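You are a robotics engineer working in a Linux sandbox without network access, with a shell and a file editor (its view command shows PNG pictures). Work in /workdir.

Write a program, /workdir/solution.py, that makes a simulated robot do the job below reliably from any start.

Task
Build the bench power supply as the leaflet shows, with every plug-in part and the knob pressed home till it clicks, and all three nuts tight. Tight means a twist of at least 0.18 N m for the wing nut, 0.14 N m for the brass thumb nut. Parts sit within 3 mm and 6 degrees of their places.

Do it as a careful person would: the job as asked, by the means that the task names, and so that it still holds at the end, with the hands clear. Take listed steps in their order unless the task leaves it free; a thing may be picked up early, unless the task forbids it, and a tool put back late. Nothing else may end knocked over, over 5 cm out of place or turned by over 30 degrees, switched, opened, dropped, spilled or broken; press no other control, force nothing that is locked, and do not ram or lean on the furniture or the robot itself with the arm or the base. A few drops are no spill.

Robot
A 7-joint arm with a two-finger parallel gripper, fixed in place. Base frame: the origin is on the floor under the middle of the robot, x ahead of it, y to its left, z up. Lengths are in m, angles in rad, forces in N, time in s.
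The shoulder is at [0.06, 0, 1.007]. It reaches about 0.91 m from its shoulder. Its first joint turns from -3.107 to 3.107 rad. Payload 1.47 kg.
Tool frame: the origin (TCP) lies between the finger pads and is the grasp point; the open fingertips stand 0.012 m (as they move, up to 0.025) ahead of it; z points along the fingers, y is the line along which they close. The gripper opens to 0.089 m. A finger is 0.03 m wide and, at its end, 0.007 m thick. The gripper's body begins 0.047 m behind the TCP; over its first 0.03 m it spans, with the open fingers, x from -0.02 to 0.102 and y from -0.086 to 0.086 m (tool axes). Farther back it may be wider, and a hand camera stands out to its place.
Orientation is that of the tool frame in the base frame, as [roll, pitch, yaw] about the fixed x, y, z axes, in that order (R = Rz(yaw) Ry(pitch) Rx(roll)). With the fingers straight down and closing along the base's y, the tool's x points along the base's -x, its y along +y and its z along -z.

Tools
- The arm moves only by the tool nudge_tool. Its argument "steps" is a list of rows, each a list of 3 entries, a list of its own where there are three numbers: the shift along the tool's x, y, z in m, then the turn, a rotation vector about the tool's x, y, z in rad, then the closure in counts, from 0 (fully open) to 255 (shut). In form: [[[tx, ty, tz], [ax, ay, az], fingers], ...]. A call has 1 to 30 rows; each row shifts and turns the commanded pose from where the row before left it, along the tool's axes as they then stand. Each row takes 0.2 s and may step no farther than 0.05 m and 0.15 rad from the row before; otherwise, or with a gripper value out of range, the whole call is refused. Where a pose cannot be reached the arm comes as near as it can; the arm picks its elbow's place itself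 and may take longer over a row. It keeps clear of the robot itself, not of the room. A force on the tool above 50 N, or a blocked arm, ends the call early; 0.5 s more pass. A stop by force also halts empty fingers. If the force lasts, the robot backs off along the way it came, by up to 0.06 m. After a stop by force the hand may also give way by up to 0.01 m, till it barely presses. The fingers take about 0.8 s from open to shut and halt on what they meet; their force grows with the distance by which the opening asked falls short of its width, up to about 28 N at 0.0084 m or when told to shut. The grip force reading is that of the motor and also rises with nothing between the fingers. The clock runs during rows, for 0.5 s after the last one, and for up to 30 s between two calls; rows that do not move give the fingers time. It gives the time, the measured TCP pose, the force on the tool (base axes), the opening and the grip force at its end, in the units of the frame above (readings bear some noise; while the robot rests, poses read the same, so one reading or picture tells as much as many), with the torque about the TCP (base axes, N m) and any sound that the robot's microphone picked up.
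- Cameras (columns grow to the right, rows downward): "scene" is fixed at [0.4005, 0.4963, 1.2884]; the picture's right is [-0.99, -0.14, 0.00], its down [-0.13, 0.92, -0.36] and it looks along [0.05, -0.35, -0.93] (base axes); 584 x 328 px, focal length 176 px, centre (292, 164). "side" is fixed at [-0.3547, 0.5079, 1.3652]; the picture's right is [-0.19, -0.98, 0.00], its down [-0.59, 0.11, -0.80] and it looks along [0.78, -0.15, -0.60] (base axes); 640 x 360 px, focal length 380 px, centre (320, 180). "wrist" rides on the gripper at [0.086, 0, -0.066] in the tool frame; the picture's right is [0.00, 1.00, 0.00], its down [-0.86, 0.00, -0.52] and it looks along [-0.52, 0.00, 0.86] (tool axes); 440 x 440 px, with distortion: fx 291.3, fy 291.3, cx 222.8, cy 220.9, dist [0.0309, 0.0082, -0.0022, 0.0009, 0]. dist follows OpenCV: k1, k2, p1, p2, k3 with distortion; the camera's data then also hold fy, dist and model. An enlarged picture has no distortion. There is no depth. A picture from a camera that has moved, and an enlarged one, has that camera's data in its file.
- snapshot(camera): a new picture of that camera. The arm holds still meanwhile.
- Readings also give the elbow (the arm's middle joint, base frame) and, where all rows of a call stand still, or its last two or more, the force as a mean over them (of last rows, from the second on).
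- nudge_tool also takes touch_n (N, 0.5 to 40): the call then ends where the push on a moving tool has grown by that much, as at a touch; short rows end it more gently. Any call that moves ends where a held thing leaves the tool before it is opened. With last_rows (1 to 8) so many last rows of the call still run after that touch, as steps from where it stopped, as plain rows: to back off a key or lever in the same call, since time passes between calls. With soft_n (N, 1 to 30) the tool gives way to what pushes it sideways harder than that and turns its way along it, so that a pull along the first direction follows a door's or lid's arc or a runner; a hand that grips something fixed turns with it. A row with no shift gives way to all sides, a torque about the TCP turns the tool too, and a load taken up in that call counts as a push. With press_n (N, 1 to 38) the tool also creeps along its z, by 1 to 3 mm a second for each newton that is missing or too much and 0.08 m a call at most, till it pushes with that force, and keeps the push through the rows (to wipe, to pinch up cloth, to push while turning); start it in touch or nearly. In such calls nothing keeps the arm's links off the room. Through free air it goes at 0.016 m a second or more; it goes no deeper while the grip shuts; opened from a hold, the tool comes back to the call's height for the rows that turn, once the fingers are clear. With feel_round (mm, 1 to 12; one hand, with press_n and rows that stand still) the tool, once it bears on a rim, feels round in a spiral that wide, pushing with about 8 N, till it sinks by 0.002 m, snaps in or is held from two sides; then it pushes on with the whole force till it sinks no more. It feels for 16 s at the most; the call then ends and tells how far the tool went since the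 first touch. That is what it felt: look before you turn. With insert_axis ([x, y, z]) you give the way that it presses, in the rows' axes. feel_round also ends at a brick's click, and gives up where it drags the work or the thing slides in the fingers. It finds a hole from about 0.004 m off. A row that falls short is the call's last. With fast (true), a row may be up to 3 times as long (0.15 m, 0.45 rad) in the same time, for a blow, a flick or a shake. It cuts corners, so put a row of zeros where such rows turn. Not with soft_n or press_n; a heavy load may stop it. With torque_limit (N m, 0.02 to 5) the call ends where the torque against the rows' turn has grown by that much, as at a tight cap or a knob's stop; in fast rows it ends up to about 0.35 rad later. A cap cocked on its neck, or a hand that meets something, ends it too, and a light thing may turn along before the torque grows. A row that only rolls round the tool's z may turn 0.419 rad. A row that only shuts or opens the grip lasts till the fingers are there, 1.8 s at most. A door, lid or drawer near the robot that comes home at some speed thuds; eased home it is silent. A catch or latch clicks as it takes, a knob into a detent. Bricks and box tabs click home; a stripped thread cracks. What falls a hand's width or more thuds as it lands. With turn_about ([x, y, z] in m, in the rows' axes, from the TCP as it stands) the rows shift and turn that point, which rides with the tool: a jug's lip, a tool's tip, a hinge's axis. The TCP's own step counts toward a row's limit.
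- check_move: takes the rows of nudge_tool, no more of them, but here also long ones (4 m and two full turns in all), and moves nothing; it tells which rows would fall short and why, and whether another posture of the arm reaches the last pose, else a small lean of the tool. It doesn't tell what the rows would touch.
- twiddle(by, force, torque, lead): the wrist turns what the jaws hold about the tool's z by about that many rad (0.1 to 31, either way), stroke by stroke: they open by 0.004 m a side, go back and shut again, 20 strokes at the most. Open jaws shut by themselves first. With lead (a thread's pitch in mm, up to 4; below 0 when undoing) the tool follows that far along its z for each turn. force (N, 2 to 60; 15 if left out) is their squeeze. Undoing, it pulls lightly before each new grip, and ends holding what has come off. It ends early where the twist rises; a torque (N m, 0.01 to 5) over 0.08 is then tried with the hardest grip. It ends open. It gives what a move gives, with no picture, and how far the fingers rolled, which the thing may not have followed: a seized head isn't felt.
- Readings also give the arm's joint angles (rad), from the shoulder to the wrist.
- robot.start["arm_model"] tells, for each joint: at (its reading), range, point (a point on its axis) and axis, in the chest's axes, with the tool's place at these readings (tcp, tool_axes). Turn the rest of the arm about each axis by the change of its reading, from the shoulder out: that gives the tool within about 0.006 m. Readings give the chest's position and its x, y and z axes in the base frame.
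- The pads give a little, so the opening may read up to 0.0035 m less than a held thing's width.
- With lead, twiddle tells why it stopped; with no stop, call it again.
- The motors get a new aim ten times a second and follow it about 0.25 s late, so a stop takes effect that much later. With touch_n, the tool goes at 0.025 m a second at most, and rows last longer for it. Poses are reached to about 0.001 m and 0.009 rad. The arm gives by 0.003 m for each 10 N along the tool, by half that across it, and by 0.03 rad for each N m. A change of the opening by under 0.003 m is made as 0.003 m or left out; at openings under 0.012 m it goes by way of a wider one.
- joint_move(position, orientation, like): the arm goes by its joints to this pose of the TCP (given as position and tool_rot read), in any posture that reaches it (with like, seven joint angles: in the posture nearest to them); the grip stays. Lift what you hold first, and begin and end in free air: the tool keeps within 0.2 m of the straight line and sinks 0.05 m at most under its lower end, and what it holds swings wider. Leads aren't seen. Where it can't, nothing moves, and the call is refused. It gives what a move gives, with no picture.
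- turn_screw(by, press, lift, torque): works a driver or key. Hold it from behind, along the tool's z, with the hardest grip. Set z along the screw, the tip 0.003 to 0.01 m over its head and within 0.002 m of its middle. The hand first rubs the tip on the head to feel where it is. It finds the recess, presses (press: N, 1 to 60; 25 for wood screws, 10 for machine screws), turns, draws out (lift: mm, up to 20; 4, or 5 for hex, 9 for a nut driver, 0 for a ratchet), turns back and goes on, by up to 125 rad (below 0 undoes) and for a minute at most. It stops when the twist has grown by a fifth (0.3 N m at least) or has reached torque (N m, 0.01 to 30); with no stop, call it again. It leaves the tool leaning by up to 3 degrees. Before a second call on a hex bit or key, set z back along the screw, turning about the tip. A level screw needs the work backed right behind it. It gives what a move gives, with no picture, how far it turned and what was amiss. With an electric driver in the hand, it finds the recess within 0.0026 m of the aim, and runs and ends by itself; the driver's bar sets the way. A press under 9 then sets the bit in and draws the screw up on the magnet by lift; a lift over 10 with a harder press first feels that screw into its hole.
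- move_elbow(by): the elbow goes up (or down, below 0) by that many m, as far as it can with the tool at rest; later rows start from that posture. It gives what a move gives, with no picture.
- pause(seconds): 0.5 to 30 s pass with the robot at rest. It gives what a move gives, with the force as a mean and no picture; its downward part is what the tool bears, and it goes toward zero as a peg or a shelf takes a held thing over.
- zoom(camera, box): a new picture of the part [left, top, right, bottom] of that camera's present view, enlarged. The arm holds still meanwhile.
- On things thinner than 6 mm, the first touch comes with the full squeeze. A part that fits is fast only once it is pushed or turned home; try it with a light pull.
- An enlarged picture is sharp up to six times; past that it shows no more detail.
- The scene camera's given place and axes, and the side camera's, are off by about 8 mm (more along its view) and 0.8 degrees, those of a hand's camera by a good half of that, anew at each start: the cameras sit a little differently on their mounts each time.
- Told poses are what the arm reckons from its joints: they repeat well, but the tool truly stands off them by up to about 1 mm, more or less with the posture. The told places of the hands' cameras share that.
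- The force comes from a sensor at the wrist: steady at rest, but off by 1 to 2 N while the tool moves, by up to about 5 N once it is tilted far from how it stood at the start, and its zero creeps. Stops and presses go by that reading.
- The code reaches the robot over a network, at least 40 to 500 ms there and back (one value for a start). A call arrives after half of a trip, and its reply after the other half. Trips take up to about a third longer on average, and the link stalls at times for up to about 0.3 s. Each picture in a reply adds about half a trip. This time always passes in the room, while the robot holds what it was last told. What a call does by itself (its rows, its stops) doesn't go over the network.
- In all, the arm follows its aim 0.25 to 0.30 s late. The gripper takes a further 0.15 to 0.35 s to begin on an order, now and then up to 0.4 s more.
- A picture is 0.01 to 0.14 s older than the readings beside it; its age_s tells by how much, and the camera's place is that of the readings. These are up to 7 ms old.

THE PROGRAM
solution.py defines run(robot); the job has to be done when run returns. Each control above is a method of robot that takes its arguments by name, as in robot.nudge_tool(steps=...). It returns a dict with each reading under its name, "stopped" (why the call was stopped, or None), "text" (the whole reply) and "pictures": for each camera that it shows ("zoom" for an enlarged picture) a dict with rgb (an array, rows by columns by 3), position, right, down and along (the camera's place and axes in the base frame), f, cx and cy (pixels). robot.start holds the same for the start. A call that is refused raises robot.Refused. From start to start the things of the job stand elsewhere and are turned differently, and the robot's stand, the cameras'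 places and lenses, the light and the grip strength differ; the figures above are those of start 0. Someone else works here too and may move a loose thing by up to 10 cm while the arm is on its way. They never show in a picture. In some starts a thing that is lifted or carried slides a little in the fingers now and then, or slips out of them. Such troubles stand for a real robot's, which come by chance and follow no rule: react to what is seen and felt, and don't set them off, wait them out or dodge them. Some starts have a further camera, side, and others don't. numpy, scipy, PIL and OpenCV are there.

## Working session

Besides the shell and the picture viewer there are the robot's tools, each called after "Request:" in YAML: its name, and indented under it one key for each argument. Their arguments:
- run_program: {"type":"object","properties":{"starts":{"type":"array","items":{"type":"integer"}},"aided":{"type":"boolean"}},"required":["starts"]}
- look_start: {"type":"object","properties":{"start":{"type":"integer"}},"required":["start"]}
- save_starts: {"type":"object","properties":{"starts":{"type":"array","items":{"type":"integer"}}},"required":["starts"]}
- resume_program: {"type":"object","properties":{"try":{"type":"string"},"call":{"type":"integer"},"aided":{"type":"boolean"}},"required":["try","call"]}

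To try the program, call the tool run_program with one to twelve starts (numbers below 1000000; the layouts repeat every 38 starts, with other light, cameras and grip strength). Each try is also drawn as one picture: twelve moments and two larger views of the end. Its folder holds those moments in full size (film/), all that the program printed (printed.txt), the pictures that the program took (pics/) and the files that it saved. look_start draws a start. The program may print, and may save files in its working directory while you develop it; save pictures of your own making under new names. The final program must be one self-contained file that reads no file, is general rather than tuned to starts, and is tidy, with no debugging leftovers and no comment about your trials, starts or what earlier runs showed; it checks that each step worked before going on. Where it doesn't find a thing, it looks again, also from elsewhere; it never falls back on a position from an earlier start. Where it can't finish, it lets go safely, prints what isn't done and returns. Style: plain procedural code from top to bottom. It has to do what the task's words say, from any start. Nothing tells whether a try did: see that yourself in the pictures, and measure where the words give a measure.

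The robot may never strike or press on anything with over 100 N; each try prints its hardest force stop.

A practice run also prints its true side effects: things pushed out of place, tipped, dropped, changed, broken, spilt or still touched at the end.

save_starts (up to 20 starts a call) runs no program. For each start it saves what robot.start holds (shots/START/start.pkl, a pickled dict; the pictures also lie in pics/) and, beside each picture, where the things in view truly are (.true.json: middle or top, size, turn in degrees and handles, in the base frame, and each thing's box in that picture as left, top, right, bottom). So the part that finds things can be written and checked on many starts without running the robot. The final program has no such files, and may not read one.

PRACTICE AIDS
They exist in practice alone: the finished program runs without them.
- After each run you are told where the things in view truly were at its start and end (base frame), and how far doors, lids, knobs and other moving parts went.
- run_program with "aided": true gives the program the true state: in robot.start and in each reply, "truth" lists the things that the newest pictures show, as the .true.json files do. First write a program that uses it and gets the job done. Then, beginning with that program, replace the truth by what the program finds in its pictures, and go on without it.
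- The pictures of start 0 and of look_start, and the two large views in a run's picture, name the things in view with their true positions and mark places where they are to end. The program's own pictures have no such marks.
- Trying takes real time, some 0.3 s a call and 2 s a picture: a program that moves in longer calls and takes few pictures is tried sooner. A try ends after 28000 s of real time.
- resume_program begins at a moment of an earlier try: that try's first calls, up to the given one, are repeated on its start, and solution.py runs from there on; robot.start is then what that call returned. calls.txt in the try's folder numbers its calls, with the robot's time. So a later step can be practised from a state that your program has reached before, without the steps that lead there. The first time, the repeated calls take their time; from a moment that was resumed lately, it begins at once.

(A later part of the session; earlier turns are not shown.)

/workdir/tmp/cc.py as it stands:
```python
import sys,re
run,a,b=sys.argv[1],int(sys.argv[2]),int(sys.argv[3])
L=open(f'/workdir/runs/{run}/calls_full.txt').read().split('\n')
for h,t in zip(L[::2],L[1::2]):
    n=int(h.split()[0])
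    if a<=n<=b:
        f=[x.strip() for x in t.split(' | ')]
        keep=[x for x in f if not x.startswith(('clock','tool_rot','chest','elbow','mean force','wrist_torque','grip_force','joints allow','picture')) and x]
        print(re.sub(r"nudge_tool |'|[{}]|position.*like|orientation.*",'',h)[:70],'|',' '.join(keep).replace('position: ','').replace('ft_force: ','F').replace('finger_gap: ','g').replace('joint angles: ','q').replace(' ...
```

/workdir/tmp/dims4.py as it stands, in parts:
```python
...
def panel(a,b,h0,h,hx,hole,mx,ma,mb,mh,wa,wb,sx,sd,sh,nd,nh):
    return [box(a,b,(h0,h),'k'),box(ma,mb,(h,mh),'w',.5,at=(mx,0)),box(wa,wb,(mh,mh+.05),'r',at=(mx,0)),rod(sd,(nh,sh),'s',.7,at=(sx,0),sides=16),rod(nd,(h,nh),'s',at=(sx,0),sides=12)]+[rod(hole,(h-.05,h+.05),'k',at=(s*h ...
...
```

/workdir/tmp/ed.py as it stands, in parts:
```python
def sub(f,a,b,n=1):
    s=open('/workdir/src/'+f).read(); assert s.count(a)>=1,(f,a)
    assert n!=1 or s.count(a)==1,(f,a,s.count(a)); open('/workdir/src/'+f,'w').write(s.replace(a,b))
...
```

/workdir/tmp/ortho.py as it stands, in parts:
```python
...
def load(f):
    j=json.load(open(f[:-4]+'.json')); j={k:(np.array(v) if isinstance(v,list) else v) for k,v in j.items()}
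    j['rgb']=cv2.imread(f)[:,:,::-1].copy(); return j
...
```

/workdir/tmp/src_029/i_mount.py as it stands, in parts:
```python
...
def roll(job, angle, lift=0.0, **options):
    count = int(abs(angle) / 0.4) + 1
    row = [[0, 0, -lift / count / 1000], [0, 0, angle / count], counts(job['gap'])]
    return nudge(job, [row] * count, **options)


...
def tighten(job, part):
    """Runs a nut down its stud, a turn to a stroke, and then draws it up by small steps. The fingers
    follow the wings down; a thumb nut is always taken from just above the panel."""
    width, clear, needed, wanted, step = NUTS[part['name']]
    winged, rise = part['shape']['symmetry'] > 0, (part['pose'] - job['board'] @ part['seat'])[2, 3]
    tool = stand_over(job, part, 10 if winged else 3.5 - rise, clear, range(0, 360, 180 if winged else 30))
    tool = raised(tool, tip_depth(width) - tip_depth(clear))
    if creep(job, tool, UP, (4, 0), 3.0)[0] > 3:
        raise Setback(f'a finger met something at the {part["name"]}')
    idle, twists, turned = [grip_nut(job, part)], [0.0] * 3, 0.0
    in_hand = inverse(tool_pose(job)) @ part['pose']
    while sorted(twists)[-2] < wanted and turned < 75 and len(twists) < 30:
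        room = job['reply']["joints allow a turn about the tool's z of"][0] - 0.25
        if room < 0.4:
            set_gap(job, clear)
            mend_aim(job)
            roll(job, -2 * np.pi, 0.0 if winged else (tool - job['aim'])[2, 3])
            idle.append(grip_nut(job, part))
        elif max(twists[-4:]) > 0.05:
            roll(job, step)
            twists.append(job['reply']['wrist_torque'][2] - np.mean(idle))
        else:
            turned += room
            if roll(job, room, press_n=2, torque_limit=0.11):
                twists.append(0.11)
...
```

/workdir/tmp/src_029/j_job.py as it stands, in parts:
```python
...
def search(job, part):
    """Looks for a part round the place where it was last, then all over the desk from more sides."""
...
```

```bash
cd /workdir/tmp && cat > tw.py <<'E'
import sys,re,glob,ast
import numpy as np
for run in sys.argv[1:]:
    L=open(f'/workdir/runs/{run}/calls_full.txt').read().split('\n')
    prev=None
    for h,t in zip(L[::2],L[1::2]):
        m=re.search(r'joint angles: (\[.*?\])',t)
        if not m: continue
        q=np.array(ast.literal_eval(m.group(1))); al=re.search(r"tool's z of: (\[.*?\])",t); al=al and al.group(1)
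        if 'torque_limit' in h:
            print(h.split()[0],re.search(r"steps': (\d+)",h).group(1),'from',prev[0][[0,2,4,6]],prev[1],'to',q[[0,2,4,6]],al,re.search(r'ft_force: (\[.*?\])',t).group(1), 'STOP' if 'stopped' in t else '')
        prev=(q,al)
E
python tw.py 029_start19 029_start7 | cut -c1-170; python - <<'E'
import pickle
s=pickle.load(open('/workdir/shots/0/start.pkl','rb'));print(s['arm_model']['range'])
E
```

```text
183 5 from [ 1.004 -0.133  0.091  1.361] [2.094, -4.887] to [ 1.257 -0.457  0.326  3.07 ] [0.175, -6.283] [-0.9, -0.8, 2.5] 
187 16 from [ 0.367  0.696 -0.517 -2.714] [6.283, -0.524] to [ 1.19  -0.372  0.264  2.854] [0.524, -6.283] [-0.6, -0.4, 2.5] 
191 16 from [ 0.318  0.77  -0.579 -2.934] [6.283, -0.175] to [ 1.141 -0.305  0.216  2.637] [0.698, -6.283] [-0.7, -0.4, 2.6] 
192 2 from [ 1.141 -0.305  0.216  2.637] [0.698, -6.283] to [ 1.203 -0.386  0.272  3.046] [0.349, -6.283] [0.0, -0.2, 2.8] 
196 16 from [ 0.309  0.78  -0.588 -2.726] [6.283, -0.349] to [ 1.145 -0.309  0.216  2.829] [0.524, -6.283] [-1.5, -0.5, 2.7] 
200 16 from [ 0.271  0.843 -0.649 -2.95 ] [6.283, -0.175] to [ 1.093 -0.244  0.173  2.606] [0.873, -6.283] [0.9, 2.7, 1.4] 
201 2 from [ 1.093 -0.244  0.173  2.606] [0.873, -6.283] to [ 1.333 -0.56   0.414  3.084] [0.175, -6.283] [0.9, 3.2, 1.5] 
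205 16 from [ 0.435  0.597 -0.44  -2.691] [6.283, -0.524] to [ 1.258 -0.456  0.326  2.882] [0.349, -6.283] [0.0, 0.1, 0.6] 
209 16 from [ 0.356  0.71  -0.532 -2.894] [6.283, -0.349] to [ 1.026 -0.161  0.113  1.653] [1.745, -5.236] [0.3, 0.4, 1.0] STOP
953 5 from [ 0.895 -0.019  0.01   1.66 ] [2.094, -5.411] to [ 1.545 -0.702  0.346  3.091] [0.0, -6.283] [-2.5, -1.4, 2.1] STOP
961 13 from [ 0.768  0.112 -0.017 -1.74 ] [5.411, -1.396] to [ 1.681 -0.86   0.463  3.082] [0.349, -6.283] [1.0, 2.5, 0.0] 
965 16 from [ 0.812  0.066 -0.003 -2.873] [6.283, -0.175] to [ 1.466 -0.623  0.304  2.943] [0.524, -6.283] [-0.2, 0.8, 0.5] 
969 16 from [ 0.6    0.288 -0.096 -3.058] [6.283, 0.0] to [ 1.267 -0.412  0.195  2.768] [0.349, -6.109] [0.3, -0.1, 3.4] 
973 16 from [ 0.017  0.915 -0.454 -3.056] [6.283, -0.349] to [ 0.876 -0.003  0.023  2.635] [0.524, -6.283] [0.9, 0.8, 0.8] 
977 16 from [-0.243  1.274 -0.843 -3.056] [6.283, -0.175] to [ 0.644  0.241 -0.077  2.466] [0.698, -6.109] [2.0, -1.1, 2.8] 
978 2 from [ 0.644  0.241 -0.077  2.466] [0.698, -6.109] to [ 0.707  0.175 -0.051  2.894] [0.175, -6.283] [3.1, -0.7, 1.2] 
982 16 from [-0.195  1.189 -0.726 -2.932] [6.283, -0.349] to [ 0.621  0.264 -0.087  1.979] [1.222, -5.585] [1.0, 0.3, 0.6] STOP
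1025 16 from [-0.496  1.216 -0.812 -3.06 ] [6.283, -0.175] to [ 0.424  0.166 -0.075  2.48 ] [0.698, -6.109] [0.9, -2.0, 2.3] 
1026 2 from [ 0.424  0.166 -0.075  2.48 ] [0.698, -6.109] to [ 0.489  0.099 -0.047  2.904] [0.175, -6.283] [2.4, -1.8, 0.2] 
1030 16 from [-0.428  1.108 -0.689 -2.939] [6.283, -0.349] to [ 0.515  0.072 -0.037  2.651] [0.524, -6.283] [1.2, -2.5, 1.7] 
1034 16 from [-0.536  1.288 -0.899 -3.065] [6.283, 0.0] to [ 0.358  0.234 -0.101  2.443] [0.698, -6.109] [1.0, -1.4, 2.3] 
1035 2 from [ 0.358  0.234 -0.101  2.443] [0.698, -6.109] to [ 0.424  0.166 -0.07   2.875] [0.175, -6.283] [2.8, -0.1, 1.1] 
1039 16 from [-0.468  1.173 -0.77  -2.939] [6.283, -0.175] to [ 0.461  0.126 -0.052  2.609] [0.524, -6.283] [3.1, 1.5, -0.6] 
1043 16 from [-0.564  1.363 -1.004 -3.058] [6.283, 0.0] to [ 0.274  0.321 -0.138  2.416] [0.698, -6.109] [1.6, 0.8, 1.8] 
1044 2 from [ 0.274  0.321 -0.138  2.416] [0.698, -6.109] to [ 0.346  0.246 -0.106  2.845] [0.175, -6.283] [2.6, 0.5, 1.4] 
1048 16 from [-0.52   1.258 -0.86  -2.941] [6.283, -0.175] to [ 0.389  0.199 -0.084  2.578] [0.524, -6.283] [2.9, 1.0, -0.4] 
1052 16 from [-0.592  1.452 -1.121 -3.063] [6.283, 0.0] to [-0.581  1.401 -1.054 -2.639] [6.283, -0.524] [-0.4, -2.7, 0.9] STOP
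197 16 from [ 0.01   0.047 -0.021 -2.545] [6.283, -0.524] to [ 1.066 -1.072  0.543  3.081] [0.175, -6.283] [-1.3, -0.2, 0.9] 
201 16 from [ 0.195 -0.143  0.051 -2.852] [6.283, -0.175] to [ 0.887 -0.864  0.372  2.951] [0.524, -6.283] [-0.1, -0.4, 0.4] 
205 16 from [ 0.03   0.03  -0.01  -3.061] [6.283, 0.0] to [ 0.693 -0.66   0.267  2.775] [0.698, -6.109] [-0.4, -0.9, 0.5] 
206 2 from [ 0.693 -0.66   0.267  2.775] [0.698, -6.109] to [ 0.981 -0.97   0.464  3.084] [0.349, -6.283] [-2.6, 0.4, 3.5] 
210 16 from [ 0.098 -0.04   0.009 -2.878] [6.283, -0.175] to [ 0.775 -0.745  0.312  2.939] [0.524, -6.283] [1.7, 1.7, 1.1] 
214 16 from [-0.171  0.236 -0.087 -3.058] [6.283, 0.0] to [ 0.513 -0.469  0.176  2.786] [0.873, -6.109] [1.4, 1.2, 0.3] 
215 2 from [ 0.513 -0.469  0.176  2.786] [0.873, -6.109] to [ 1.11  -1.133  0.635  3.082] [0.175, -6.283] [0.0, 0.0, 3.3] 
219 16 from [ 0.215 -0.162  0.056 -2.789] [6.283, -0.349] to [ 0.927 -0.913  0.433  2.974] [0.524, -6.283] [1.3, 1.0, 2.3] 
223 16 from [ 0.042  0.016 -0.005 -2.995] [6.283, 0.0] to [ 7.200e-02 -1.600e-02  2.000e-03 -2.616e+00] [6.283, -0.524] [-0.1, -0.9, 0.7] STOP
945 3 from [0.009 0.007 0.002 1.581] [1.396, -4.538] to [-0.045  0.063  0.007  2.728] [0.349, -5.76] [-1.6, -0.9, 3.0] 
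949 16 from [ 1.438 -1.438 -0.654 -3.063] [6.283, -0.175] to [ 0.586 -0.574 -0.079  2.539] [0.524, -6.283] [-0.3, -1.2, 0.5] 
953 16 from [ 1.534 -1.473 -1.016 -3.061] [6.283, 0.0] to [ 0.752 -0.744 -0.106  2.309] [0.698, -6.109] [-0.7, -0.8, 0.5] 
954 2 from [ 0.752 -0.744 -0.106  2.309] [0.698, -6.109] to [ 0.705 -0.693 -0.098  2.749] [0.349, -6.283] [-1.8, -1.4, 2.9] 
958 16 from [ 1.471 -1.461 -0.77  -3.032] [6.283, -0.175] to [ 0.627 -0.614 -0.082  2.489] [0.524, -6.283] [-2.5, -1.2, 3.2] 
962 16 from [ 1.552 -1.457 -1.105 -3.06 ] [6.283, 0.0] to [ 0.812 -0.801 -0.126  2.267] [0.698, -5.934] [-1.1, -0.4, 0.4] 
963 2 from [ 0.812 -0.801 -0.126  2.267] [0.698, -5.934] to [ 0.757 -0.747 -0.113  2.71 ] [0.349, -6.283] [-2.3, -1.3, 3.3] 
967 16 from [ 1.497 -1.473 -0.881 -3.011] [6.283, -0.175] to [ 0.674 -0.663 -0.089  2.438] [0.524, -6.109] [-1.0, -0.6, 0.4] 
971 16 from [ 1.58  -1.438 -1.201 -3.063] [6.283, 0.0] to [ 0.935 -0.93  -0.15   2.129] [0.873, -5.934] [-0.9, -0.5, 0.5] STOP
1013 2 from [-0.415  0.052 -0.002  1.995] [1.047, -5.061] to [-4.000e-01  3.700e-02  2.000e-03  2.786e+00] [0.175, -5.76] [-2.0, -0.6, 2.9] 
1017 16 from [-1.84   1.689 -1.269 -2.628] [6.283, -0.349] to [-1.669  1.302 -0.068  2.592] [0.349, -6.283] [1.3, -1.7, 0.3] 
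1021 16 from [-1.848  1.672 -1.236 -2.897] [6.283, -0.175] to [-1.604  1.237 -0.063  2.335] [0.698, -6.109] [-0.3, -0.1, 0.4] 
1022 2 from [-1.604  1.237 -0.063  2.335] [0.698, -6.109] to [-1.539  1.175 -0.056  2.777] [0.175, -6.283] [-2.6, -1.0, 3.8] 
1026 16 from [-1.861  1.621 -1.114 -2.758] [6.283, -0.349] to [-1.477  1.114 -0.049  2.522] [0.524, -6.283] [-1.2, -1.1, 0.5] 
1030 16 from [-1.88   1.602 -1.031 -3.065] [6.283, 0.0] to [-1.45   1.087 -0.033  2.26 ] [0.698, -6.109] [-3.5, 0.8, 1.4] 
1031 2 from [-1.45   1.087 -0.033  2.26 ] [0.698, -6.109] to [-1.408  1.045 -0.035  2.712] [0.349, -6.283] [-2.7, -0.3, 3.3] 
1035 16 from [-1.888  1.543 -0.735 -3.063] [6.283, -0.175] to [-1.306  0.942 -0.026  2.445] [0.524, -6.283] [-1.6, -0.4, 0.7] 
1039 16 from [-1.864  1.627 -1.126 -3.054] [6.283, 0.0] to [-1.473  1.108 -0.047  2.173] [0.873, -5.934] [-0.2, -1.5, 0.4] STOP
[[-3.05433, 3.05433], [-2.02458, 2.05949], [-3.05433, 3.05433], [-0.05236, 3.15905], [-3.05433, 3.05433], [-1.65806, 3.10669], [-3.05433, 3.05433]]
```

```bash
cd /workdir/tmp && python - <<'E'
from ed import *
sub('i_mount',"""        room = job['reply']["joints allow a turn about the tool's z of"][0] - 0.25
""","""        room = 2.3 - job['reply']['joint angles'][6]
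""")
sub('i_mount',"roll(job, -2 * np.pi, 0.0 if winged else (tool - job['aim'])[2, 3])","roll(job, -np.pi if winged else -4.6, 0.0 if winged else (tool - job['aim'])[2, 3])")
sub('i_mount','''Runs a nut down its stud, a turn to a stroke, and then draws it up by small steps. The fingers
    follow the wings down; a thumb nut is always taken from just above the panel.''','''Runs a nut down its stud by strokes that keep the wrist well within its range, and then draws
    it up by small steps. The fingers follow the wings down; a thumb nut is taken just above the panel.''')
E
cat ed.py | head -20; grep -n "SETBACK" ../runs/029_start6/log.txt | cut -c1-160
```

```text
def sub(f,a,b,n=1):
    s=open('/workdir/src/'+f).read(); assert s.count(a)>=1,(f,a)
    assert n!=1 or s.count(a)==1,(f,a,s.count(a)); open('/workdir/src/'+f,'w').write(s.replace(a,b))
def between(f,a,b,new):
    s=open('/workdir/src/'+f).read(); i=s.index(a); j=s.index(b,i+1) if b else len(s)
    open('/workdir/src/'+f,'w').write(s[:i]+new+s[j:])
88: 140 SETBACK wing nut the wing nut slipped out of the fingers 
93: 153 SETBACK wing nut there is no room to take hold of it 
104: 274 SETBACK wing nut the wing nut is nowhere to be seen 
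116: 398 SETBACK wing nut the wing nut is nowhere to be seen 
128: 522 SETBACK wing nut the wing nut is nowhere to be seen 
140: 646 SETBACK wing nut the wing nut is nowhere to be seen 
155: 669 SETBACK capacitor the capacitor has slid too far in the fingers 
427:1094 SETBACK purple relay the purple relay does not come away 
657:1448 SETBACK thumb nut the thumb nut took a twist of only 0.14 N m Traceback (most recent call last):
  File "<stdin>", line 2, in <module>
  File "/workdir/tmp/ed.py", line 2, in sub
    s=open('/workdir/src/'+f).read(); assert s.count(a)>=1,(f,a)
      ~~~~^^^^^^^^^^^^^^^^^^^
FileNotFoundError: [Errno 2] No such file or directory: '/workdir/src/i_mount'
```

```bash
cd /workdir/tmp && python - <<'E'
from ed import *
sub('i_mount.py',"""        room = job['reply']["joints allow a turn about the tool's z of"][0] - 0.25
""","""        room = 2.3 - job['reply']['joint angles'][6]
""")
sub('i_mount.py',"roll(job, -2 * np.pi, 0.0 if winged else (tool - job['aim'])[2, 3])","roll(job, -np.pi if winged else -4.6, 0.0 if winged else (tool - job['aim'])[2, 3])")
sub('i_mount.py','''Runs a nut down its stud, a turn to a stroke, and then draws it up by small steps. The fingers
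    follow the wings down; a thumb nut is always taken from just above the panel.''','''Runs a nut down its stud by strokes that keep the wrist well within its range, and then draws
    it up by small steps. The fingers follow the wings down; a thumb nut is taken just above the panel.''')
E
./lg.sh 029_start6 118 280 review 190; ls ../runs/029_start6 | grep -v '^s[0-9]' | head -50 | tr '\n' ' '; cat ../runs/029_start6/printed.txt | head -30; cat sh.py
```

```text
 118 local [-0.13 -0.21 0.07] [-0. -0. 0.01] 826 886
 120 creep 18.450000000000003 [0.15 0.37 0.51] [-0.05 -0.03 -0.04] [0.5, 0.0, -1.3] None
 121 creep 16.4 [0.25 -0.13 -0.24] [-0.15 -0.09 -0.04] [0.4, 0.7, -1.2] None
 122 creep 4.0 [-0.25 -0.23 -0.34] [-0.05 -0.03 -0.04] [0.2, 0.2, -0.6] None
 122 in 0 3.66 drop 4.0 [-0.25 -0.23]
 126 seat clamp disc c0.15 e0.83 [-97.81 209.18 45.88] up [0. -0. 1.] [-0.31 0.49 0.59] [-0.03 -0.02 -1.9]
 126 rise 0.29
 126 CHECKPOINT clamp disc clock 201 cpu 50 real 403 mem 273
 126 move wing nut shift 0.49 59h 60h w 31.6 drop 3.0 [38.6 38.6] @ [-6.9 17.88 1.7] to [-305.47 145.16 6.76]
 132 close wing nut c0.82 e0.89 LEAN [-274.56 257.77 7.14] up [-0.37 0.93 0.06] [0.89 -0.34 0.45] [3.57 -2.04 1.95]
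 132 move wing nut shift 0.37 63h 60h w 31.6 drop 3.0 [38.6 38.6] @ [-7.06 17.82 1.7] to [-318.53 134.84 6.76]
 134 creep 16.84720625626557 [-0.19 -0.61 -0.22] [-0.12 0. 0.2] [-0.5, 0.4, -0.4] None
 135 creep 3 [0.03 -0.23 -0.09] [-0.12 0. 0.2] [-0.4, 0.7, -0.3] None
 136 creep -6 [-0.45 -0.4 4.89] [-0.14 -0.04 0.22] [-0.4, 0.6, 0.1] stopped in row 6: the for
 137 grip 31.6 30.8 27.6 [0.0, 0.0, 0.9] short -1.08 True
 138 ref wing nut c0.00 e0.84 [-274.88 258.02 6.98] up [-0.37 0.93 0.06] [-0.12 -0.28 -0.14] [0.01 -0. -0.01]
 140 SETBACK wing nut the wing nut slipped out of the fingers 
 140 CHECKPOINT setback clock 225 cpu 54 real 437 mem 273
 141 creep 0 [0.3 0.5 -0.87] [0. 0. 0.] [-0.4, 0.6, -1.0] None
 153 search wing nut c0.53 e0.71 LEAN [-278.92 283.58 -5.49] up [-0.29 0.96 0.06]
 153 search wing nut c0.23 e0.59 [-63.47 254.34 8.38] up [0. 0. -1.]
 153 SETBACK wing nut there is no room to take hold of it 
 153 CHECKPOINT setback clock 239 cpu 62 real 461 mem 273
 154 creep 0 [0.38 -0.16 0.35] [-0.13 0.08 0.06] [0.2, 0.3, -1.1] None
 164 search wing nut c0.27 e0.37 [-4.34 297.93 60.27] up [-0. 1. 0.]
 164 search wing nut c0.51 e0.67 LEAN [-279.11 282.83 -4.11] up [-0.29 0.96 0.02]
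 194 search wing nut c0.31 e0.40 LEAN [-3.35 287.89 19.25] up [0.9 -0.43 -0.09]
 194 search wing nut c0.29 e0.22 [313.11 -88.92 -4.26] up [-0. 1. -0.]
 234 search wing nut c0.18 e0.41 [-3.74 288.85 36.56] up [-0. 1. 0.]
 234 search wing nut c0.21 e0.31 LEAN [-215.17 -83.67 -4.21] up [-0.23 0.97 0.]
 274 search wing nut c0.29 e0.41 LEAN [-97.14 285.48 17.25] up [0.87 0.36 -0.33]
 274 search wing nut c0.29 e0.39 [290.89 -84.11 -4.24] up [-0. 1. -0.]
 274 SETBACK wing nut the wing nut is nowhere to be seen 
 274 CHECKPOINT setback clock 378 cpu 97 real 642 mem 273
 275 creep 0 [-1.76 0.59 0.68] [0. -0.11 -0.02] [0.2, 0.2, -1.1] None
c0046.pkl c0072.pkl c0099.pkl c0126.pkl c0140.pkl c0153.pkl c0274.pkl c0398.pkl c0522.pkl c0646.pkl c0669.pkl c0728.pkl c0778.pkl c0850.pkl c0928.pkl c0956.pkl c1006.pkl c1079.pkl c1094.pkl c1134.pkl c1210.pkl c1262.pkl c1311.pkl c1338.pkl c1365.pkl c1448.pkl c1478.pkl c1606.pkl c1608.pkl calls.txt calls_full.txt film film.png log.txt pics printed.txt solution.py v0153_search.pkl v0164_search.pkl v0194_search.pkl v0234_search.pkl v0274_search.pkl v0285_search.pkl v0315_search.pkl v0355_search.pkl v0398_search.pkl v0409_search.pkl v0439_search.pkl v0482_search.pkl v0522_search.pkl wing nut: the wing nut slipped out of the fingers
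wing nut: there is no room to take hold of it
wing nut: the wing nut is nowhere to be seen
wing nut: the wing nut is nowhere to be seen
wing nut: the wing nut is nowhere to be seen
wing nut: the wing nut is nowhere to be seen
Skipped: the wing nut could not be fitted
capacitor: the capacitor has slid too far in the fingers
purple relay: the purple relay does not come away
thumb nut: the thumb nut took a twist of only 0.14 N m
Not done: wing nut, knob
import sys,glob,cv2,numpy as np
# sh.py RUN [tagfilter] [from] [to] : contact sheet of the debug shots
run=sorted(glob.glob('/workdir/runs/'+sys.argv[1]+'*'))[0]; tags=sys.argv[2].split(',') if len(sys.argv)>2 else ['']
fs=[f for f in sorted(glob.glob(run+'/s*.jpg')) if any(t in f.split('/')[-1] for t in tags)]
fs=fs[int(sys.argv[3]) if len(sys.argv)>3 else 0:int(sys.argv[4]) if len(sys.argv)>4 else None]
ims=[cv2.imread(f) for f in fs]; n=min(8,len(ims)); o=np.zeros((220*((len(ims)+n-1)//n),220*n,3),'u1')
for k,i in enumerate(ims): o[k//n*220:k//n*220+220,k%n*220:k%n*220+220]=i
cv2.imwrite('/workdir/tmp/t.png',o)
```

```bash
cd /workdir && cat src/d_find.py
```

```text
# ---------------------------------------------------------------- finding a shape by its colours

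# How each material looks, from shade to gleam, in a picture where the plate is PLATE.
PLATE = np.array([125.0, 145.0, 165.0])
LOOKS = {
    'plate': [(42, 48, 53), (125, 145, 165), (160, 184, 205)],
    'mat': [(42, 58, 46), (108, 152, 128), (135, 190, 158)],
    'wood': [(75, 56, 36), (200, 159, 109), (250, 208, 150)],
    'board': [(80, 48, 20), (197, 120, 46), (222, 133, 30), (150, 88, 22), (175, 112, 64), (235, 160, 98)],
    'black': [(48, 36, 26), (12, 11, 9), (50, 50, 50), (106, 103, 103)],
    'hole': [(10, 9, 7), (40, 36, 22), (100, 96, 88)],
    'core': [(110, 42, 5), (60, 18, 3), (18, 15, 13), (88, 84, 87)],
    'white': [(66, 67, 62), (130, 125, 110), (162, 158, 147), (255, 250, 244), (310, 310, 305)],
    'ivory': [(100, 70, 40), (147, 125, 90), (230, 225, 207), (290, 288, 275), (130, 125, 105)],
    'steel': [(45, 45, 42), (120, 112, 92), (190, 180, 160), (330, 330, 330), (200, 205, 210),
              (95, 110, 120), (50, 60, 62)],
    'red': [(65, 28, 29), (142, 38, 34), (255, 72, 60), (190, 78, 78), (255, 110, 105), (295, 190, 190)],
    'rubber': [(65, 28, 22), (188, 90, 76), (235, 130, 115)],
    'copper': [(79, 51, 41), (45, 24, 12), (95, 39, 9), (193, 87, 27), (260, 165, 95)],
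    'orange': [(85, 46, 30), (180, 104, 68), (150, 80, 32), (280, 165, 72), (300, 190, 95), (275, 220, 172),
               (250, 184, 132), (318, 166, 44), (287, 140, 21), (122, 53, 6)],
    'yellow': [(88, 74, 32), (230, 202, 110), (268, 243, 97), (305, 270, 155), (245, 236, 170),
               (240, 238, 138), (365, 293, 60), (232, 189, 50), (110, 88, 18)],
    'brass': [(48, 33, 8), (62, 62, 28), (90, 80, 38), (215, 162, 48), (250, 195, 66), (290, 260, 115),
              (330, 330, 270), (257, 241, 131), (293, 220, 67), (236, 160, 15)],
    'green': [(32, 54, 35), (60, 97, 63), (110, 198, 108), (120, 202, 128), (160, 240, 170)],
    'card': [(30, 48, 26), (55, 106, 69), (95, 155, 108), (120, 165, 138)],
    'blue': [(27, 41, 58), (43, 68, 105), (66, 108, 184), (90, 132, 208), (138, 175, 238)],
    'purple': [(36, 29, 47), (75, 57, 96), (156, 104, 200), (172, 106, 220), (175, 128, 215), (215, 170, 250)],
}
MATERIALS = list(LOOKS)
BACKGROUNDS = ('wood', 'mat', 'plate', 'board')


def likelihoods(gain):
    """For 32 levels of red, green and blue, the log-likelihood of each material, in tenths."""
    levels = lattice(*[np.arange(32) * 8 + 3.5] * 3)[:, [1, 0, 2]].T
    terms = np.vstack([levels, np.sum(levels ** 2, 0), np.ones(32 ** 3)]).astype('f4')
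    table = []
    for looks in LOOKS.values():
        chain = np.vstack([np.linspace(a, b, int(np.abs(np.subtract(a, b)).max() / 9) + 2)
                           for a, b in zip(looks, looks[1:])])
        chain = np.minimum(chain * gain, 252)
        spread = 5.5 + 0.03 * chain.max(1, keepdims=True)
        factors = np.c_[-2 * chain, np.ones(len(chain)), np.sum(chain ** 2, 1)] / spread ** 2
        table.append(-5 * (factors.astype('f4') @ terms).min(0))
    return np.clip(np.round(table), -80, 0).astype('i1')


def silhouette(view, solid):
    """The corners, in pixels, of as much of a solid as lies before the camera, or None."""
    corners = np.vstack([solid['low'], solid['high']])
    depth = (corners - view['camera'][:3, 3]) @ view['camera'][:3, 2] - 15
    front, back = depth > 0, depth <= 0
    if front.any():
        share = (depth[front, None] / (depth[front, None] - depth[back]))[..., None]
        cuts = corners[front, None] * (1 - share) + corners[back] * share
        pixels = project(view, np.vstack([corners[front], cuts.reshape(-1, 3)]))[0]
        if (pixels.max(0) > 0).all() and (pixels.min(0) < view['rgb'].shape[1::-1]).all():
            return cv2.convexHull(np.round(pixels).astype('i4'))
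    return None


def paint(view, picture, solids, value):
    for corners in (silhouette(view, solid) for solid in solids):
        if corners is not None:
            cv2.fillConvexPoly(picture, corners, value)
    return picture


def explain(view, explained, mask, colour):
    """Notes that this colour is to be expected in and round the mask."""
    at = np.flatnonzero(cv2.dilate(mask, np.ones((5, 5))))
    fits = view['table'][MATERIALS.index(colour), view['levels'].flat[at]] if colour in LOOKS else -10
    explained.flat[at] = np.maximum(explained.flat[at], fits)


def read_colours(job, view):
    """Sets the view's colour table, for the exposure that the bench's own surfaces show."""
    ground = np.full(view['rgb'].shape[:2], 255, 'u1')
    for solid in GROUND + moved(BOARD, job['board']):
        paint(view, ground, [solid], MATERIALS.index(solid['colour']))
    sight = np.zeros_like(ground)
    sight[1:-1, 1:-1] = 1
    paint(view, sight, view['screens'], 0)
    tone, ratios = blurred(view['rgb']), [np.ones(1)]
    for name in BACKGROUNDS:
        shown = tone[::3, ::3][(ground + 1)[::3, ::3] * sight[::3, ::3] == MATERIALS.index(name) + 1]
        ratio = shown / LOOKS[name][1] / job['cast']
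        ratios.append(ratio[ratio.max(1) < 1.3 * ratio.min(1), 1])
    gain = job['cast'] * np.median(np.concatenate(ratios))
    table, levels = likelihoods(gain), (tone.astype('u2') // 8) @ np.array([1024, 32, 1], 'u2')
    view.update(table=table, levels=levels, sight=sight,
                bare=np.where(ground == 255, -10, np.maximum(table.max(0) - 25, -40)[levels]))
    for name in BACKGROUNDS:
        explain(view, view['bare'], (ground == MATERIALS.index(name)).astype('u1'), name)


def expect(job, view, solids):
    """Sets, for each pixel, how well the bench and these solids explain it."""
    if 'table' not in view:
        read_colours(job, view)
    view['explained'] = view['bare'].copy()
    for colour in {s['colour'] for s in solids}:
        mask = paint(view, np.zeros_like(view['sight']), [s for s in solids if s['colour'] == colour], 1)
        if mask.any():
            explain(view, view['explained'], mask, colour)


def evidence(view, points, materials):
    """How much each point's pixel speaks for its material, and whether it is in sight."""
    pixels = project(view, points)[0] + 0.5
    height, width = view['levels'].shape
    at = (np.clip(pixels[..., 1], 0, height - 1).astype('i4') * width
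          + np.clip(pixels[..., 0], 0, width - 1).astype('i4'))
    fits = view['table'].take(view['levels'].take(at) + materials * np.int32(32 ** 3))
    return np.maximum(fits - view['explained'].take(at), -25) * np.float32(0.1), view['sight'].take(at)


def colour_scores(shape, poses, views):
    """The evidence over the shape's silhouette at each pose, and the silhouette's area (mm2)."""
    own_points, own_areas, materials = shape['faces']
    turned = np.swapaxes(poses[:, :3, :3], 1, 2).astype('f4')
    points, areas = own_points @ turned + poses[:, None, :3, 3].astype('f4'), own_areas @ turned
    score = area = count = 0.0
    for view in views:
        rays = view['camera'][:3, 3].astype('f4') - points
        facing = np.einsum('ijk,ijk->ij', areas, rays) * view['range'] ** 2
        facing /= np.linalg.norm(rays.mean(1, keepdims=True), axis=2) ** 3
        value, in_sight = evidence(view, points, materials)
        weight = np.maximum(facing, 0) * in_sight
        if len(poses) == 1:
            eye = apply(inverse(poses[0]), view['camera'][:3, 3])
            weight *= ~hidden(shape['solids'], own_points + 0.1 * unit(own_areas), eye)
        score, area, count = score + weight * value, area + weight, count + in_sight
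    count = np.maximum(count, 1)
    return np.sum(score / count, 1), np.sum(area / count, 1)


def jiggle(poses, centre, shifts, turns):
    """Copies of each pose, shifted at random and turned at random about the shape's centre."""
    random = np.random.default_rng(int(abs(poses.sum()) * 1e3))
    poses = np.repeat(poses[:, None], 24, 1)
    sizes = random.uniform(0.2, 1, (*poses.shape[:2], 1)) * (np.arange(24) > 0)[:, None]
    spin = Rotation.from_rotvec((random.normal(size=(*poses.shape[:2], 3)) * sizes
                                 * np.radians(turns)).reshape(-1, 3)).as_matrix()
    pivots = poses[..., :3, :3] @ centre + poses[..., :3, 3]
    poses[..., :3, :3] = spin.reshape(*poses.shape[:2], 3, 3) @ poses[..., :3, :3]
    poses[..., :3, 3] = (pivots + random.normal(size=pivots.shape) * sizes * shifts
                         - poses[..., :3, :3] @ centre)
    return poses


def climb(poses, centre, score, shifts, turns, rounds=12):
    """Random hill climbing from each of the poses."""
    for size in np.geomspace(1, 0.2, rounds):
        tries = jiggle(poses, centre, np.multiply(shifts, size), np.multiply(turns, size))
        scores = score(tries.reshape(-1, 4, 4)).reshape(len(poses), -1)
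        poses = tries[np.arange(len(poses)), scores.argmax(1)]
    return poses, scores.max(1)


def resting_turns(shape):
    """One rotation for each side that the shape can rest on, the upright one first."""
    ups = [(0, 0, 1), (0, 0, -1), (0, 1, 0), (1, 0, 0), (0, -1, 0), (-1, 0, 0)]
    ups = ups[:{0: 3, 1: 6, 2: 4}[shape['symmetry']]]
    turns = [np.eye(3), turn((1, 0, 0), 180), *[swing(up, UP) for up in ups[2:]]]
    return turns[:1] + turns[2:] if shape['reversible'] else turns


def likely_places(shape, views, floor, low, high):
    """Up to four places within the bounds where the shape's main colour is seen."""
    xs, ys = np.arange(low[0], high[0], 2.0), np.arange(low[1], high[1], 2.0)
    grid = lattice(xs, ys, [0])
    grid[:, 2] = height_at(floor[0], grid) + min(shape['radius'] / 2, 14)
    total, count = np.zeros(len(grid)), 0.5
    for view in views:
        value, in_sight = evidence(view, grid, MATERIALS.index(shape['colour']))
        total, count = total + np.maximum(value, -0.3) * in_sight, count + in_sight
    heat = cv2.GaussianBlur((total / count).reshape(len(ys), len(xs)), (0, 0), min(shape['radius'] / 5, 6))
    peaks = np.flatnonzero((heat == cv2.dilate(heat, np.ones((13, 13)))) & (heat > max(0.1, 0.3 * heat.max())))
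    return grid[peaks[np.argsort(-heat.flat[peaks])[:4]]]


def seeing(views, point):
    return [v for v in views if within(v, project(v, point)[0], -30)
            and not hidden(FURNITURE, point[None], v['camera'][:3, 3])]


def resting_scores(shape, poses, views, floor):
    """The colour evidence, less a penalty for sinking into the floor or floating over it."""
    gap = np.maximum(-headroom(floor[0], poses, shape['body']), headroom(floor[1], poses, shape['hull']))
    return colour_scores(shape, poses, views)[0] - np.maximum(gap - 1, 0) * shape['radius'] * 2


def flat_poses(shape, place, views, floor):
    """The likely poses of a shape that lies flat near a place, as score, side and pose."""
    def score(poses):
        return resting_scores(shape, poses, views, floor)

    starts, sides, mark = [], [], np.array(shape.get('mark', shape['middle']))
    for side, rest in enumerate(resting_turns(shape) + [swing(up, UP) for up in shape['tilts']]):
        yaws = range(0, 360, 20) if shape['symmetry'] or abs(rest[2, 2]) < 0.9 else [0]
        poses = np.array([frame(place + (x, y, 0), turn(UP, yaw) @ rest) @ frame(-mark)
                          for yaw in yaws for x in (-6, 0, 6) for y in (-6, 0, 6)])
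        poses[:, 2, 3] -= headroom(floor[0], poses, shape['body'])
        scores = score(poses).reshape(len(yaws), 9)
        best = scores.max(1)
        peaks = np.flatnonzero((best >= np.roll(best, 1)) & (best >= np.roll(best, -1)))
        for i in sorted(peaks, key=lambda i: -best[i])[:4]:
            starts.append(poses[9 * i + scores[i].argmax()])
            sides.append(side)
    poses, scores = climb(np.array(starts), mark, score, 3.0, (0, 0, 10), 7)
    return list(zip(scores, sides, poses))


def in_holder(pose):
    return pose[2, 2] > 0.95 and inside(HOLDERS, apply(pose, [(0, 0, -4)])).any()


def bearing_points(shape, pose):
    """The points that a shape may rest on; in a holder its pins bear nothing."""
    return shape['body' if in_holder(pose) else 'hull']


def at_rest(shape, pose, floor, flat):
    """A belief that the shape stays on what is under it, and with the same side up if it is flat."""
    points = bearing_points(shape, pose)
    under = height_at(floor[0], apply(pose, points))

    def belief(other):
        gap = (apply(other, points)[:, 2] - under).min()
        return np.r_[3 * gap / np.hypot(1, gap / 6), (other[2, :3] - pose[2, :3]) * 1000 * flat]
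    return belief


def merit(shape, pose, views, screens, flat=True):
    """Colour and edge evidence for a pose, as shares of what could be had, and in all."""
    score, area = np.ravel(colour_scores(shape, pose[None], views))
    confirmed, length = edge_support(shape, pose, views, screens)
    colour, edges = score / (area + 1) / 2.5, confirmed / (length + 1)
    size = min(area, 3300) ** 0.5 * (confirmed / len(views)) ** 0.25
    return dict(pose=pose, colour=colour, edges=edges, flat=flat,
                total=size * (colour + 0.3) * (edges if flat else edges - 0.045))


def refine(shape, start, views, floor, screens, flat):
    """The pose that a rough one leads to, lying flat or leaning."""
    def score(poses):
        return resting_scores(shape, poses, views, floor)

    pose = climb(start[None], shape['middle'], score, 2.0, (0, 0, 4) if flat else 5, 7)[0][0]
    pose = fit_edges(shape, pose, views, (1.8, 1.2, 0.9, 0.7) if flat else (3, 2.2, 1.6, 1.2, 0.9, 0.7),
                     screens, at_rest(shape, pose, floor, flat))
    return merit(shape, pose, views, screens, flat)


def leanings(shape, pose):
    """The pose, tipped by a good bit in each of four ways."""
    middle = apply(pose, shape['middle'])
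    along = unit(pose[:3, 2] * [1, 1, 0] if abs(pose[2, 2]) < 0.7 else pose[:3, 0] * [1, 1, 0])
    return [frame(middle, turn(axis, angle)) @ frame(-middle) @ pose
            for axis in (along, np.cross(UP, along)) for angle in (-24, 24)]


def swivelled(job, part, pose, views):
    """Fits of a lying part from the yaws that its edges suggest; a stubby one's colours tell little."""
    shape, middle = part['shape'], apply(pose, part['shape']['middle'])
    views, screens = seeing(views, middle) or views, screens_round(job, part, middle)
    poses = np.array([frame(middle, turn(UP, yaw)) @ frame(-middle) @ pose for yaw in range(0, 360, 8)])
    shifts = lattice(*[np.arange(-10, 11) * 0.4] * 2, [0])
    scores = sum(scan_edges(shape, poses, shifts, view, screens) for view in views[-3:])
    best = scores.max(1)
    peaks = np.flatnonzero((best >= np.roll(best, 1)) & (best >= np.roll(best, -1)))
    starts = [shifted(poses[i], shifts[scores[i].argmax()]) for i in peaks[np.argsort(-best[peaks])[:5]]]
    fits = [fit_edges(shape, start, views, (1.2, 0.9, 0.7), screens, at_rest(shape, start, job['floor'], True))
            for start in starts]
    return [merit(shape, fit, views, screens) for fit in fits]


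def laid_flat(job, shape, pose, eye):
    """The pose, levelled and moved along the line of sight till it lies on the bare ground."""
    middle, side = apply(pose, shape['middle']), pose[:3, np.abs(pose[2, :3]).argmax()]
    axes = swing(side * np.sign(side[2]) + 1e-9, UP) @ pose[:3, :3]
    height = height_at(job['ground'], middle) - ((shape['corners'] - shape['middle']) @ axes[2]).min()
    return frame(eye + (middle - eye) * (height - eye[2]) / (middle - eye)[2], axes) @ frame(-shape['middle'])


def floor_of(job):
    """The height of the fixed things and the fitted parts, narrowed and widened a little."""
    heights = draw_heights(job['ground'].copy(), fixtures(job) + solids_of(p for p in job['parts'] if p['done']))
    return -widen(-heights, 1.5), widen(heights, 1.5)


def near(solids, point, distance):
    return [s for s in solids if np.max(s['normals'] @ point - s['offsets']) < distance]


def screens_round(job, part, point):
    return near(FURNITURE + fixtures(job) + solids_of(others(job, part)), point, 45)


def rate(job, part, pose, views, flat=True):
    """What merit() makes of the part once it has been fitted from this rough pose."""
    middle = apply(pose, part['shape']['middle'])
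    return refine(part['shape'], pose, seeing(views, middle) or views, job['floor'],
                  screens_round(job, part, middle), flat)


def expect_others(job, part, views):
    known = fixtures(job) + solids_of(others(job, part)) + FURNITURE
    for view in views:
        expect(job, view, known)


def find_part(job, part, views, low, high):
    """The best pose of a part within the bounds, as merit() gives it, or None."""
    shape, found = part['shape'], []
    expect_others(job, part, views)
    for number, place in enumerate(likely_places(shape, views, job['floor'], low, high)):
        found += [(score, (number, side), pose)
                  for score, side, pose in flat_poses(shape, place, seeing(views, place) or views, job['floor'])]
    found.sort(key=lambda f: -f[0])
    chosen, tried = [], []
    for score, side, pose in found:
        if score > max(0, 0.5 * found[0][0]) and tried.count(side) < 2 and len(tried) < 9:
            chosen.append(pose)
            tried += [side] * (1 if shape['symmetry'] else 2)
    if part['pose'] is not None and seeing(views, middle_of(part)):
        chosen.append(part['pose'])
    rated = sorted((rate(job, part, pose, views) for pose in chosen), key=lambda r: -r['total'])
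    lying = [r for r in rated[:4] if abs(r['pose'][2, 2]) < 0.3]
    if lying and shape['spins'] and rated[0]['edges'] < 0.85:
        rated = sorted(rated + swivelled(job, part, lying[0]['pose'], views), key=lambda r: -r['total'])
    for first in rated[:4]:
        if first['total'] > 0.7 * rated[0]['total'] and not (in_holder(first['pose']) and first['edges'] > 0.6):
            low = laid_flat(job, shape, first['pose'], np.mean([view['camera'][:3, 3] for view in views], 0))
            rated += [rate(job, part, low, views)] if (first['pose'] - low)[2, 3] > 1.5 else []
            tipped = leanings(shape, first['pose']) if rated[0]['edges'] < 0.68 else []
            rated += [rate(job, part, pose, views, False) for pose in (first['pose'], *tipped)]
    return max(rated, key=lambda r: r['total'], default=None)
```

```bash
cd /workdir/tmp && cat off.py; python cc.py 029_start6 132 141 260; ls ../runs/029_start6/pics | sed -n 1,400p | grep -E "^(12[6-9]|13|14|15)" | tr '\n' ' '
```

```text
# offline helpers
import sys,pickle,glob,json,time,os,numpy as np,cv2
sys.path.insert(0,'/workdir')
import solution as S
from solution import *
np.set_printoptions(suppress=True,precision=2,linewidth=170)
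class R: pass
def fatten(v):
    return dict(v)
def mkjob(s):
    r=R(); r.start=pickle.load(open(f'/workdir/shots/{s%38 if s%38<20 else 0}/start.pkl','rb')); return new_job(r)
def overlay(view,items,scale=2,screens=()):
    im=cv2.resize(view['rgb'][...,::-1],None,fx=scale,fy=scale,interpolation=cv2.INTER_CUBIC)
    for shape,pose,*col in items:
        seen,pts=outline(shape,pose,view,screens)
        for p in (project(view,apply(pose,pts))[0]+0.5)*scale-0.5:
            cv2.circle(im,tuple(np.round(p).astype(int)),0 if scale<3 else 1,col[0] if col else (255,0,255),-1)
    return im
def crop(view,shape,pose,size=150,r=None):
    c,d=project(view,apply(pose,shape['middle'])); h=(r or shape['radius']*1.35)*view['f']/d; k=size/2/h
    M=np.array([[k,0,size/2-k*c[0]],[0,k,size/2-k*c[1]]])
    im=cv2.warpAffine(np.ascontiguousarray(view['rgb'][...,::-1]),M,(size,size),flags=cv2.INTER_CUBIC)
    seen,pts=outline(shape,pose,view)
    for p in project(view,apply(pose,pts))[0]*k+M[:,2]:
        cv2.circle(im,tuple(np.round(p).astype(int)),0,(255,0,255) if shape.get('colour') not in('purple','red') else (0,255,0),-1)
    return im
def sheet(ims,n,out='/workdir/tmp/t.png'):
    h=max(i.shape[0] for i in ims); w=max(i.shape[1] for i in ims)
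    o=np.zeros((h*((len(ims)+n-1)//n),w*n,3),np.uint8)
    for k,i in enumerate(ims): o[k//n*h:k//n*h+i.shape[0],k%n*w:k%n*w+i.shape[1]]=i
    cv2.imwrite(out,o)
def label(im,t,y=11):
    cv2.putText(im,t,(2,y),0,0.38,(0,0,0),2); cv2.putText(im,t,(2,y),0,0.38,(0,255,255),1); return im
def picview(job,path,gap=89,dist=300.):
    d=json.load(open(path[:-4]+'.json')); d['rgb']=cv2.imread(path)[...,::-1].copy()
    axes=Rotation.from_matrix(np.array([d['right'],d['down'],d['along']]).T).as_matrix()
    tool=frame(np.array(d['position'])*1000,axes)@inverse(frame((85.7,0.9,-67.3),LENS[:3,:3]))
    job['reply']=dict(position=tool[:3,3]/1000,tool_rot=Rotation.from_matrix(tool[:3,:3]).as_euler('xyz'),finger_gap=gap/1000)
    return make_view(job,d,dist)
def loadv(f):
    d=pickle.load(open(f,'rb')); job=debug_load(None,d['state']); return d,job,job['parts'][d['index']],[fatten(v) for v in d['views']]
def old(v):
    R=np.array(v['R']); R=R if R[2,2]<0 and abs(np.linalg.det(R)-1)<.01 else R
    return fatten(dict(rgb=v['rgb'],f=v['f'],centre=np.array([v['cx'],v['cy']])-0.5,camera=frame(v['c'],R),screens=[],range=200.))
import re
def loadc(run,call):
    "job at the last checkpoint <= call"
    cs=sorted(glob.glob(f'/workdir/runs/{run}/c[0-9]*.pkl')); cs=[c for c in cs if int(c[-8:-4])<=call]
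    return debug_load(None,pickle.load(open(cs[-1],'rb')))
def zmap(run):
    calls=[int(l.split()[0]) for l in open(f'/workdir/runs/{run}/calls_full.txt') if re.match(r'\d+ zoom',l)]
    pics=sorted(glob.glob(f'/workdir/runs/{run}/pics/*_zoom.png'),key=lambda p:int(os.path.basename(p).split('_')[0]))
    return dict(zip(calls,pics[len(pics)-len(calls):] if len(pics)>len(calls) else pics))
def calltext(run):
    L=open(f'/workdir/runs/{run}/calls_full.txt').read().split('\n'); return {int(a.split()[0]):(a,b) for a,b in zip(L[::2],L[1::2])}
def zooms(run,a,b): return [k for k in zmap(run) if a<=k<=b]
def callview(job,run,call,target=None):
    L=calltext(run); k=call
    while k not in L or 'finger_gap' not in L[k][1]: k-=1
    g=lambda n: json.loads(re.search(n+r': (\[.*?\]|\S+)',L[k][1])[1])
    job['reply']=dict(position=g('position'),tool_rot=g('tool_rot'),finger_gap=g('finger_gap')); job['reply']['joint angles']=g('joint angles')
    job['tool']=shifted(told_pose(job['reply']),job['offset'])
    p=zmap(run)[call][:-4]; d=json.load(open(p+'.json')); d['rgb']=cv2.imread(p+'.png')[...,::-1].copy()
    job['tool']=shifted(job['tool'],np.array(d['position'])*1000-apply(job['tool'],LENS[:3,3]))
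    v=make_view(job,d,450.)
    if target is not None: v['range']=float(np.linalg.norm(v['camera'][:3,3]-target))
    return v
132 zoom camera: wrist, box: [171, 283, 281, 393]  | 4.01 times; it has an f cx and cy of its own
133 steps: 2  | [0.5388 0.2589 0.8015] F[-0.2 0.6 -1.0] g0.0387 q[0.801 0.489 -0.01 2.178 -1.702 0.967 2.611]
134 steps: 5, touch_n: 3.0  | [0.5383 0.2586 0.7924] F[-0.5 0.4 -0.4] g0.0387 q[0.803 0.513 -0.01 2.171 -1.712 0.97 2.63]
135 steps: 6, touch_n: 3.0  | [0.5394 0.2581 0.7787] F[-0.4 0.7 -0.3] g0.0387 q[0.801 0.553 -0.01 2.155 -1.73 0.972 2.66]
136 steps: 6, touch_n: 3.0  | [0.5397 0.2584 0.7747] F[-0.4 0.6 0.1] g0.0387 q[0.801 0.565 -0.01 2.149 -1.731 0.972 2.665] stopped in row 6: the force on the tool changed by as much as was asked; the commanded pose now lies on the row's line as far along as the tool got
137 steps: 2  | [0.5398 0.2582 0.7751] F[0.0 0.0 0.9] g0.0308 q[0.801 0.564 -0.01 2.15 -1.733 0.972 2.663]
138 zoom camera: wrist, box: [152, 248, 305, 401]  | 2.88 times; it has an f cx and cy of its own
139 steps: 6, touch_n: 20.0  | [0.5389 0.2584 0.7889] F[-0.3 0.6 -0.6] g0.0156 q[0.799 0.524 -0.007 2.168 -1.717 0.97 2.637]
140 steps: 2  | [0.5389 0.2584 0.7886] F[-0.4 0.5 -0.7] g0.0384 q[0.799 0.524 -0.007 2.168 -1.717 0.97 2.637]
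141 steps: 17, touch_n: 12.0  | [0.5394 0.2581 0.8529] F[-0.4 0.6 -1.0] g0.0384 q[0.785 0.351 0.003 2.217 -1.639 0.96 2.487]
1262_zoom.json 1262_zoom.png 1263_zoom.json 1263_zoom.png 1275_zoom.json 1275_zoom.png 1277_zoom.json 1277_zoom.png 1283_zoom.json 1283_zoom.png 1289_zoom.json 1289_zoom.png 1290_zoom.json 1290_zoom.png 1300_zoom.json 1300_zoom.png 1302_zoom.json 1302_zoom.png 1309_zoom.json 1309_zoom.png 1315_zoom.json 1315_zoom.png 1316_zoom.json 1316_zoom.png 1328_zoom.json 1328_zoom.png 132_zoom.json 132_zoom.png 1330_zoom.json 1330_zoom.png 1336_zoom.json 1336_zoom.png 1342_zoom.json 1342_zoom.png 1350_zoom.json 1350_zoom.png 1352_zoom.json 1352_zoom.png 1358_zoom.json 1358_zoom.png 1364_zoom.json 1364_zoom.png 1365_zoom.json 1365_zoom.png 1374_zoom.json 1374_zoom.png 1378_zoom.json 1378_zoom.png 1380_zoom.json 1380_zoom.png 1386_zoom.json 1386_zoom.png 1392_zoom.json 1392_zoom.png 1393_zoom.json 1393_zoom.png 139_zoom.json 139_zoom.png 1401_zoom.json 1401_zoom.png 1405_zoom.json 1405_zoom.png 1407_zoom.json 1407_zoom.png 140_zoom.json 140_zoom.png 1413_zoom.json 1413_zoom.png 1419_zoom.json 1419_zoom.png 1420_zoom.json 1420_zoom.png 1428_zoom.json 1428_zoom.png 1432_zoom.json 1432_zoom.png 1434_zoom.json 1434_zoom.png 1441_zoom.json 1441_zoom.png 1447_zoom.json 1447_zoom.png 1448_zoom.json 1448_zoom.png 1458_zoom.json 1458_zoom.png 149_zoom.json 149_zoom.png 1518_zoom.json 1518_zoom.png 1519_zoom.json 1519_zoom.png 1520_zoom.json 1520_zoom.png 1521_zoom.json 1521_zoom.png 1523_zoom.json 1523_zoom.png 1524_zoom.json 1524_zoom.png 1525_zoom.json 1525_zoom.png 1526_zoom.json 1526_zoom.png 1530_zoom.json 1530_zoom.png 153_zoom.json 153_zoom.png 1543_zoom.json 1543_zoom.png 1547_zoom.json 1547_zoom.png 1549_zoom.json 1549_zoom.png 1555_zoom.json 1555_zoom.png 155_zoom.json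 155_zoom.png 1560_zoom.json 1560_zoom.png 1569_zoom.json 1569_zoom.png 1571_zoom.json 1571_zoom.png 1577_zoom.json 1577_zoom.png 1582_zoom.json 1582_zoom.png 1590_zoom.json 1590_zoom.png 1592_zoom.json 1592_zoom.png 1598_zoom.json 1598_zoom.png 
```

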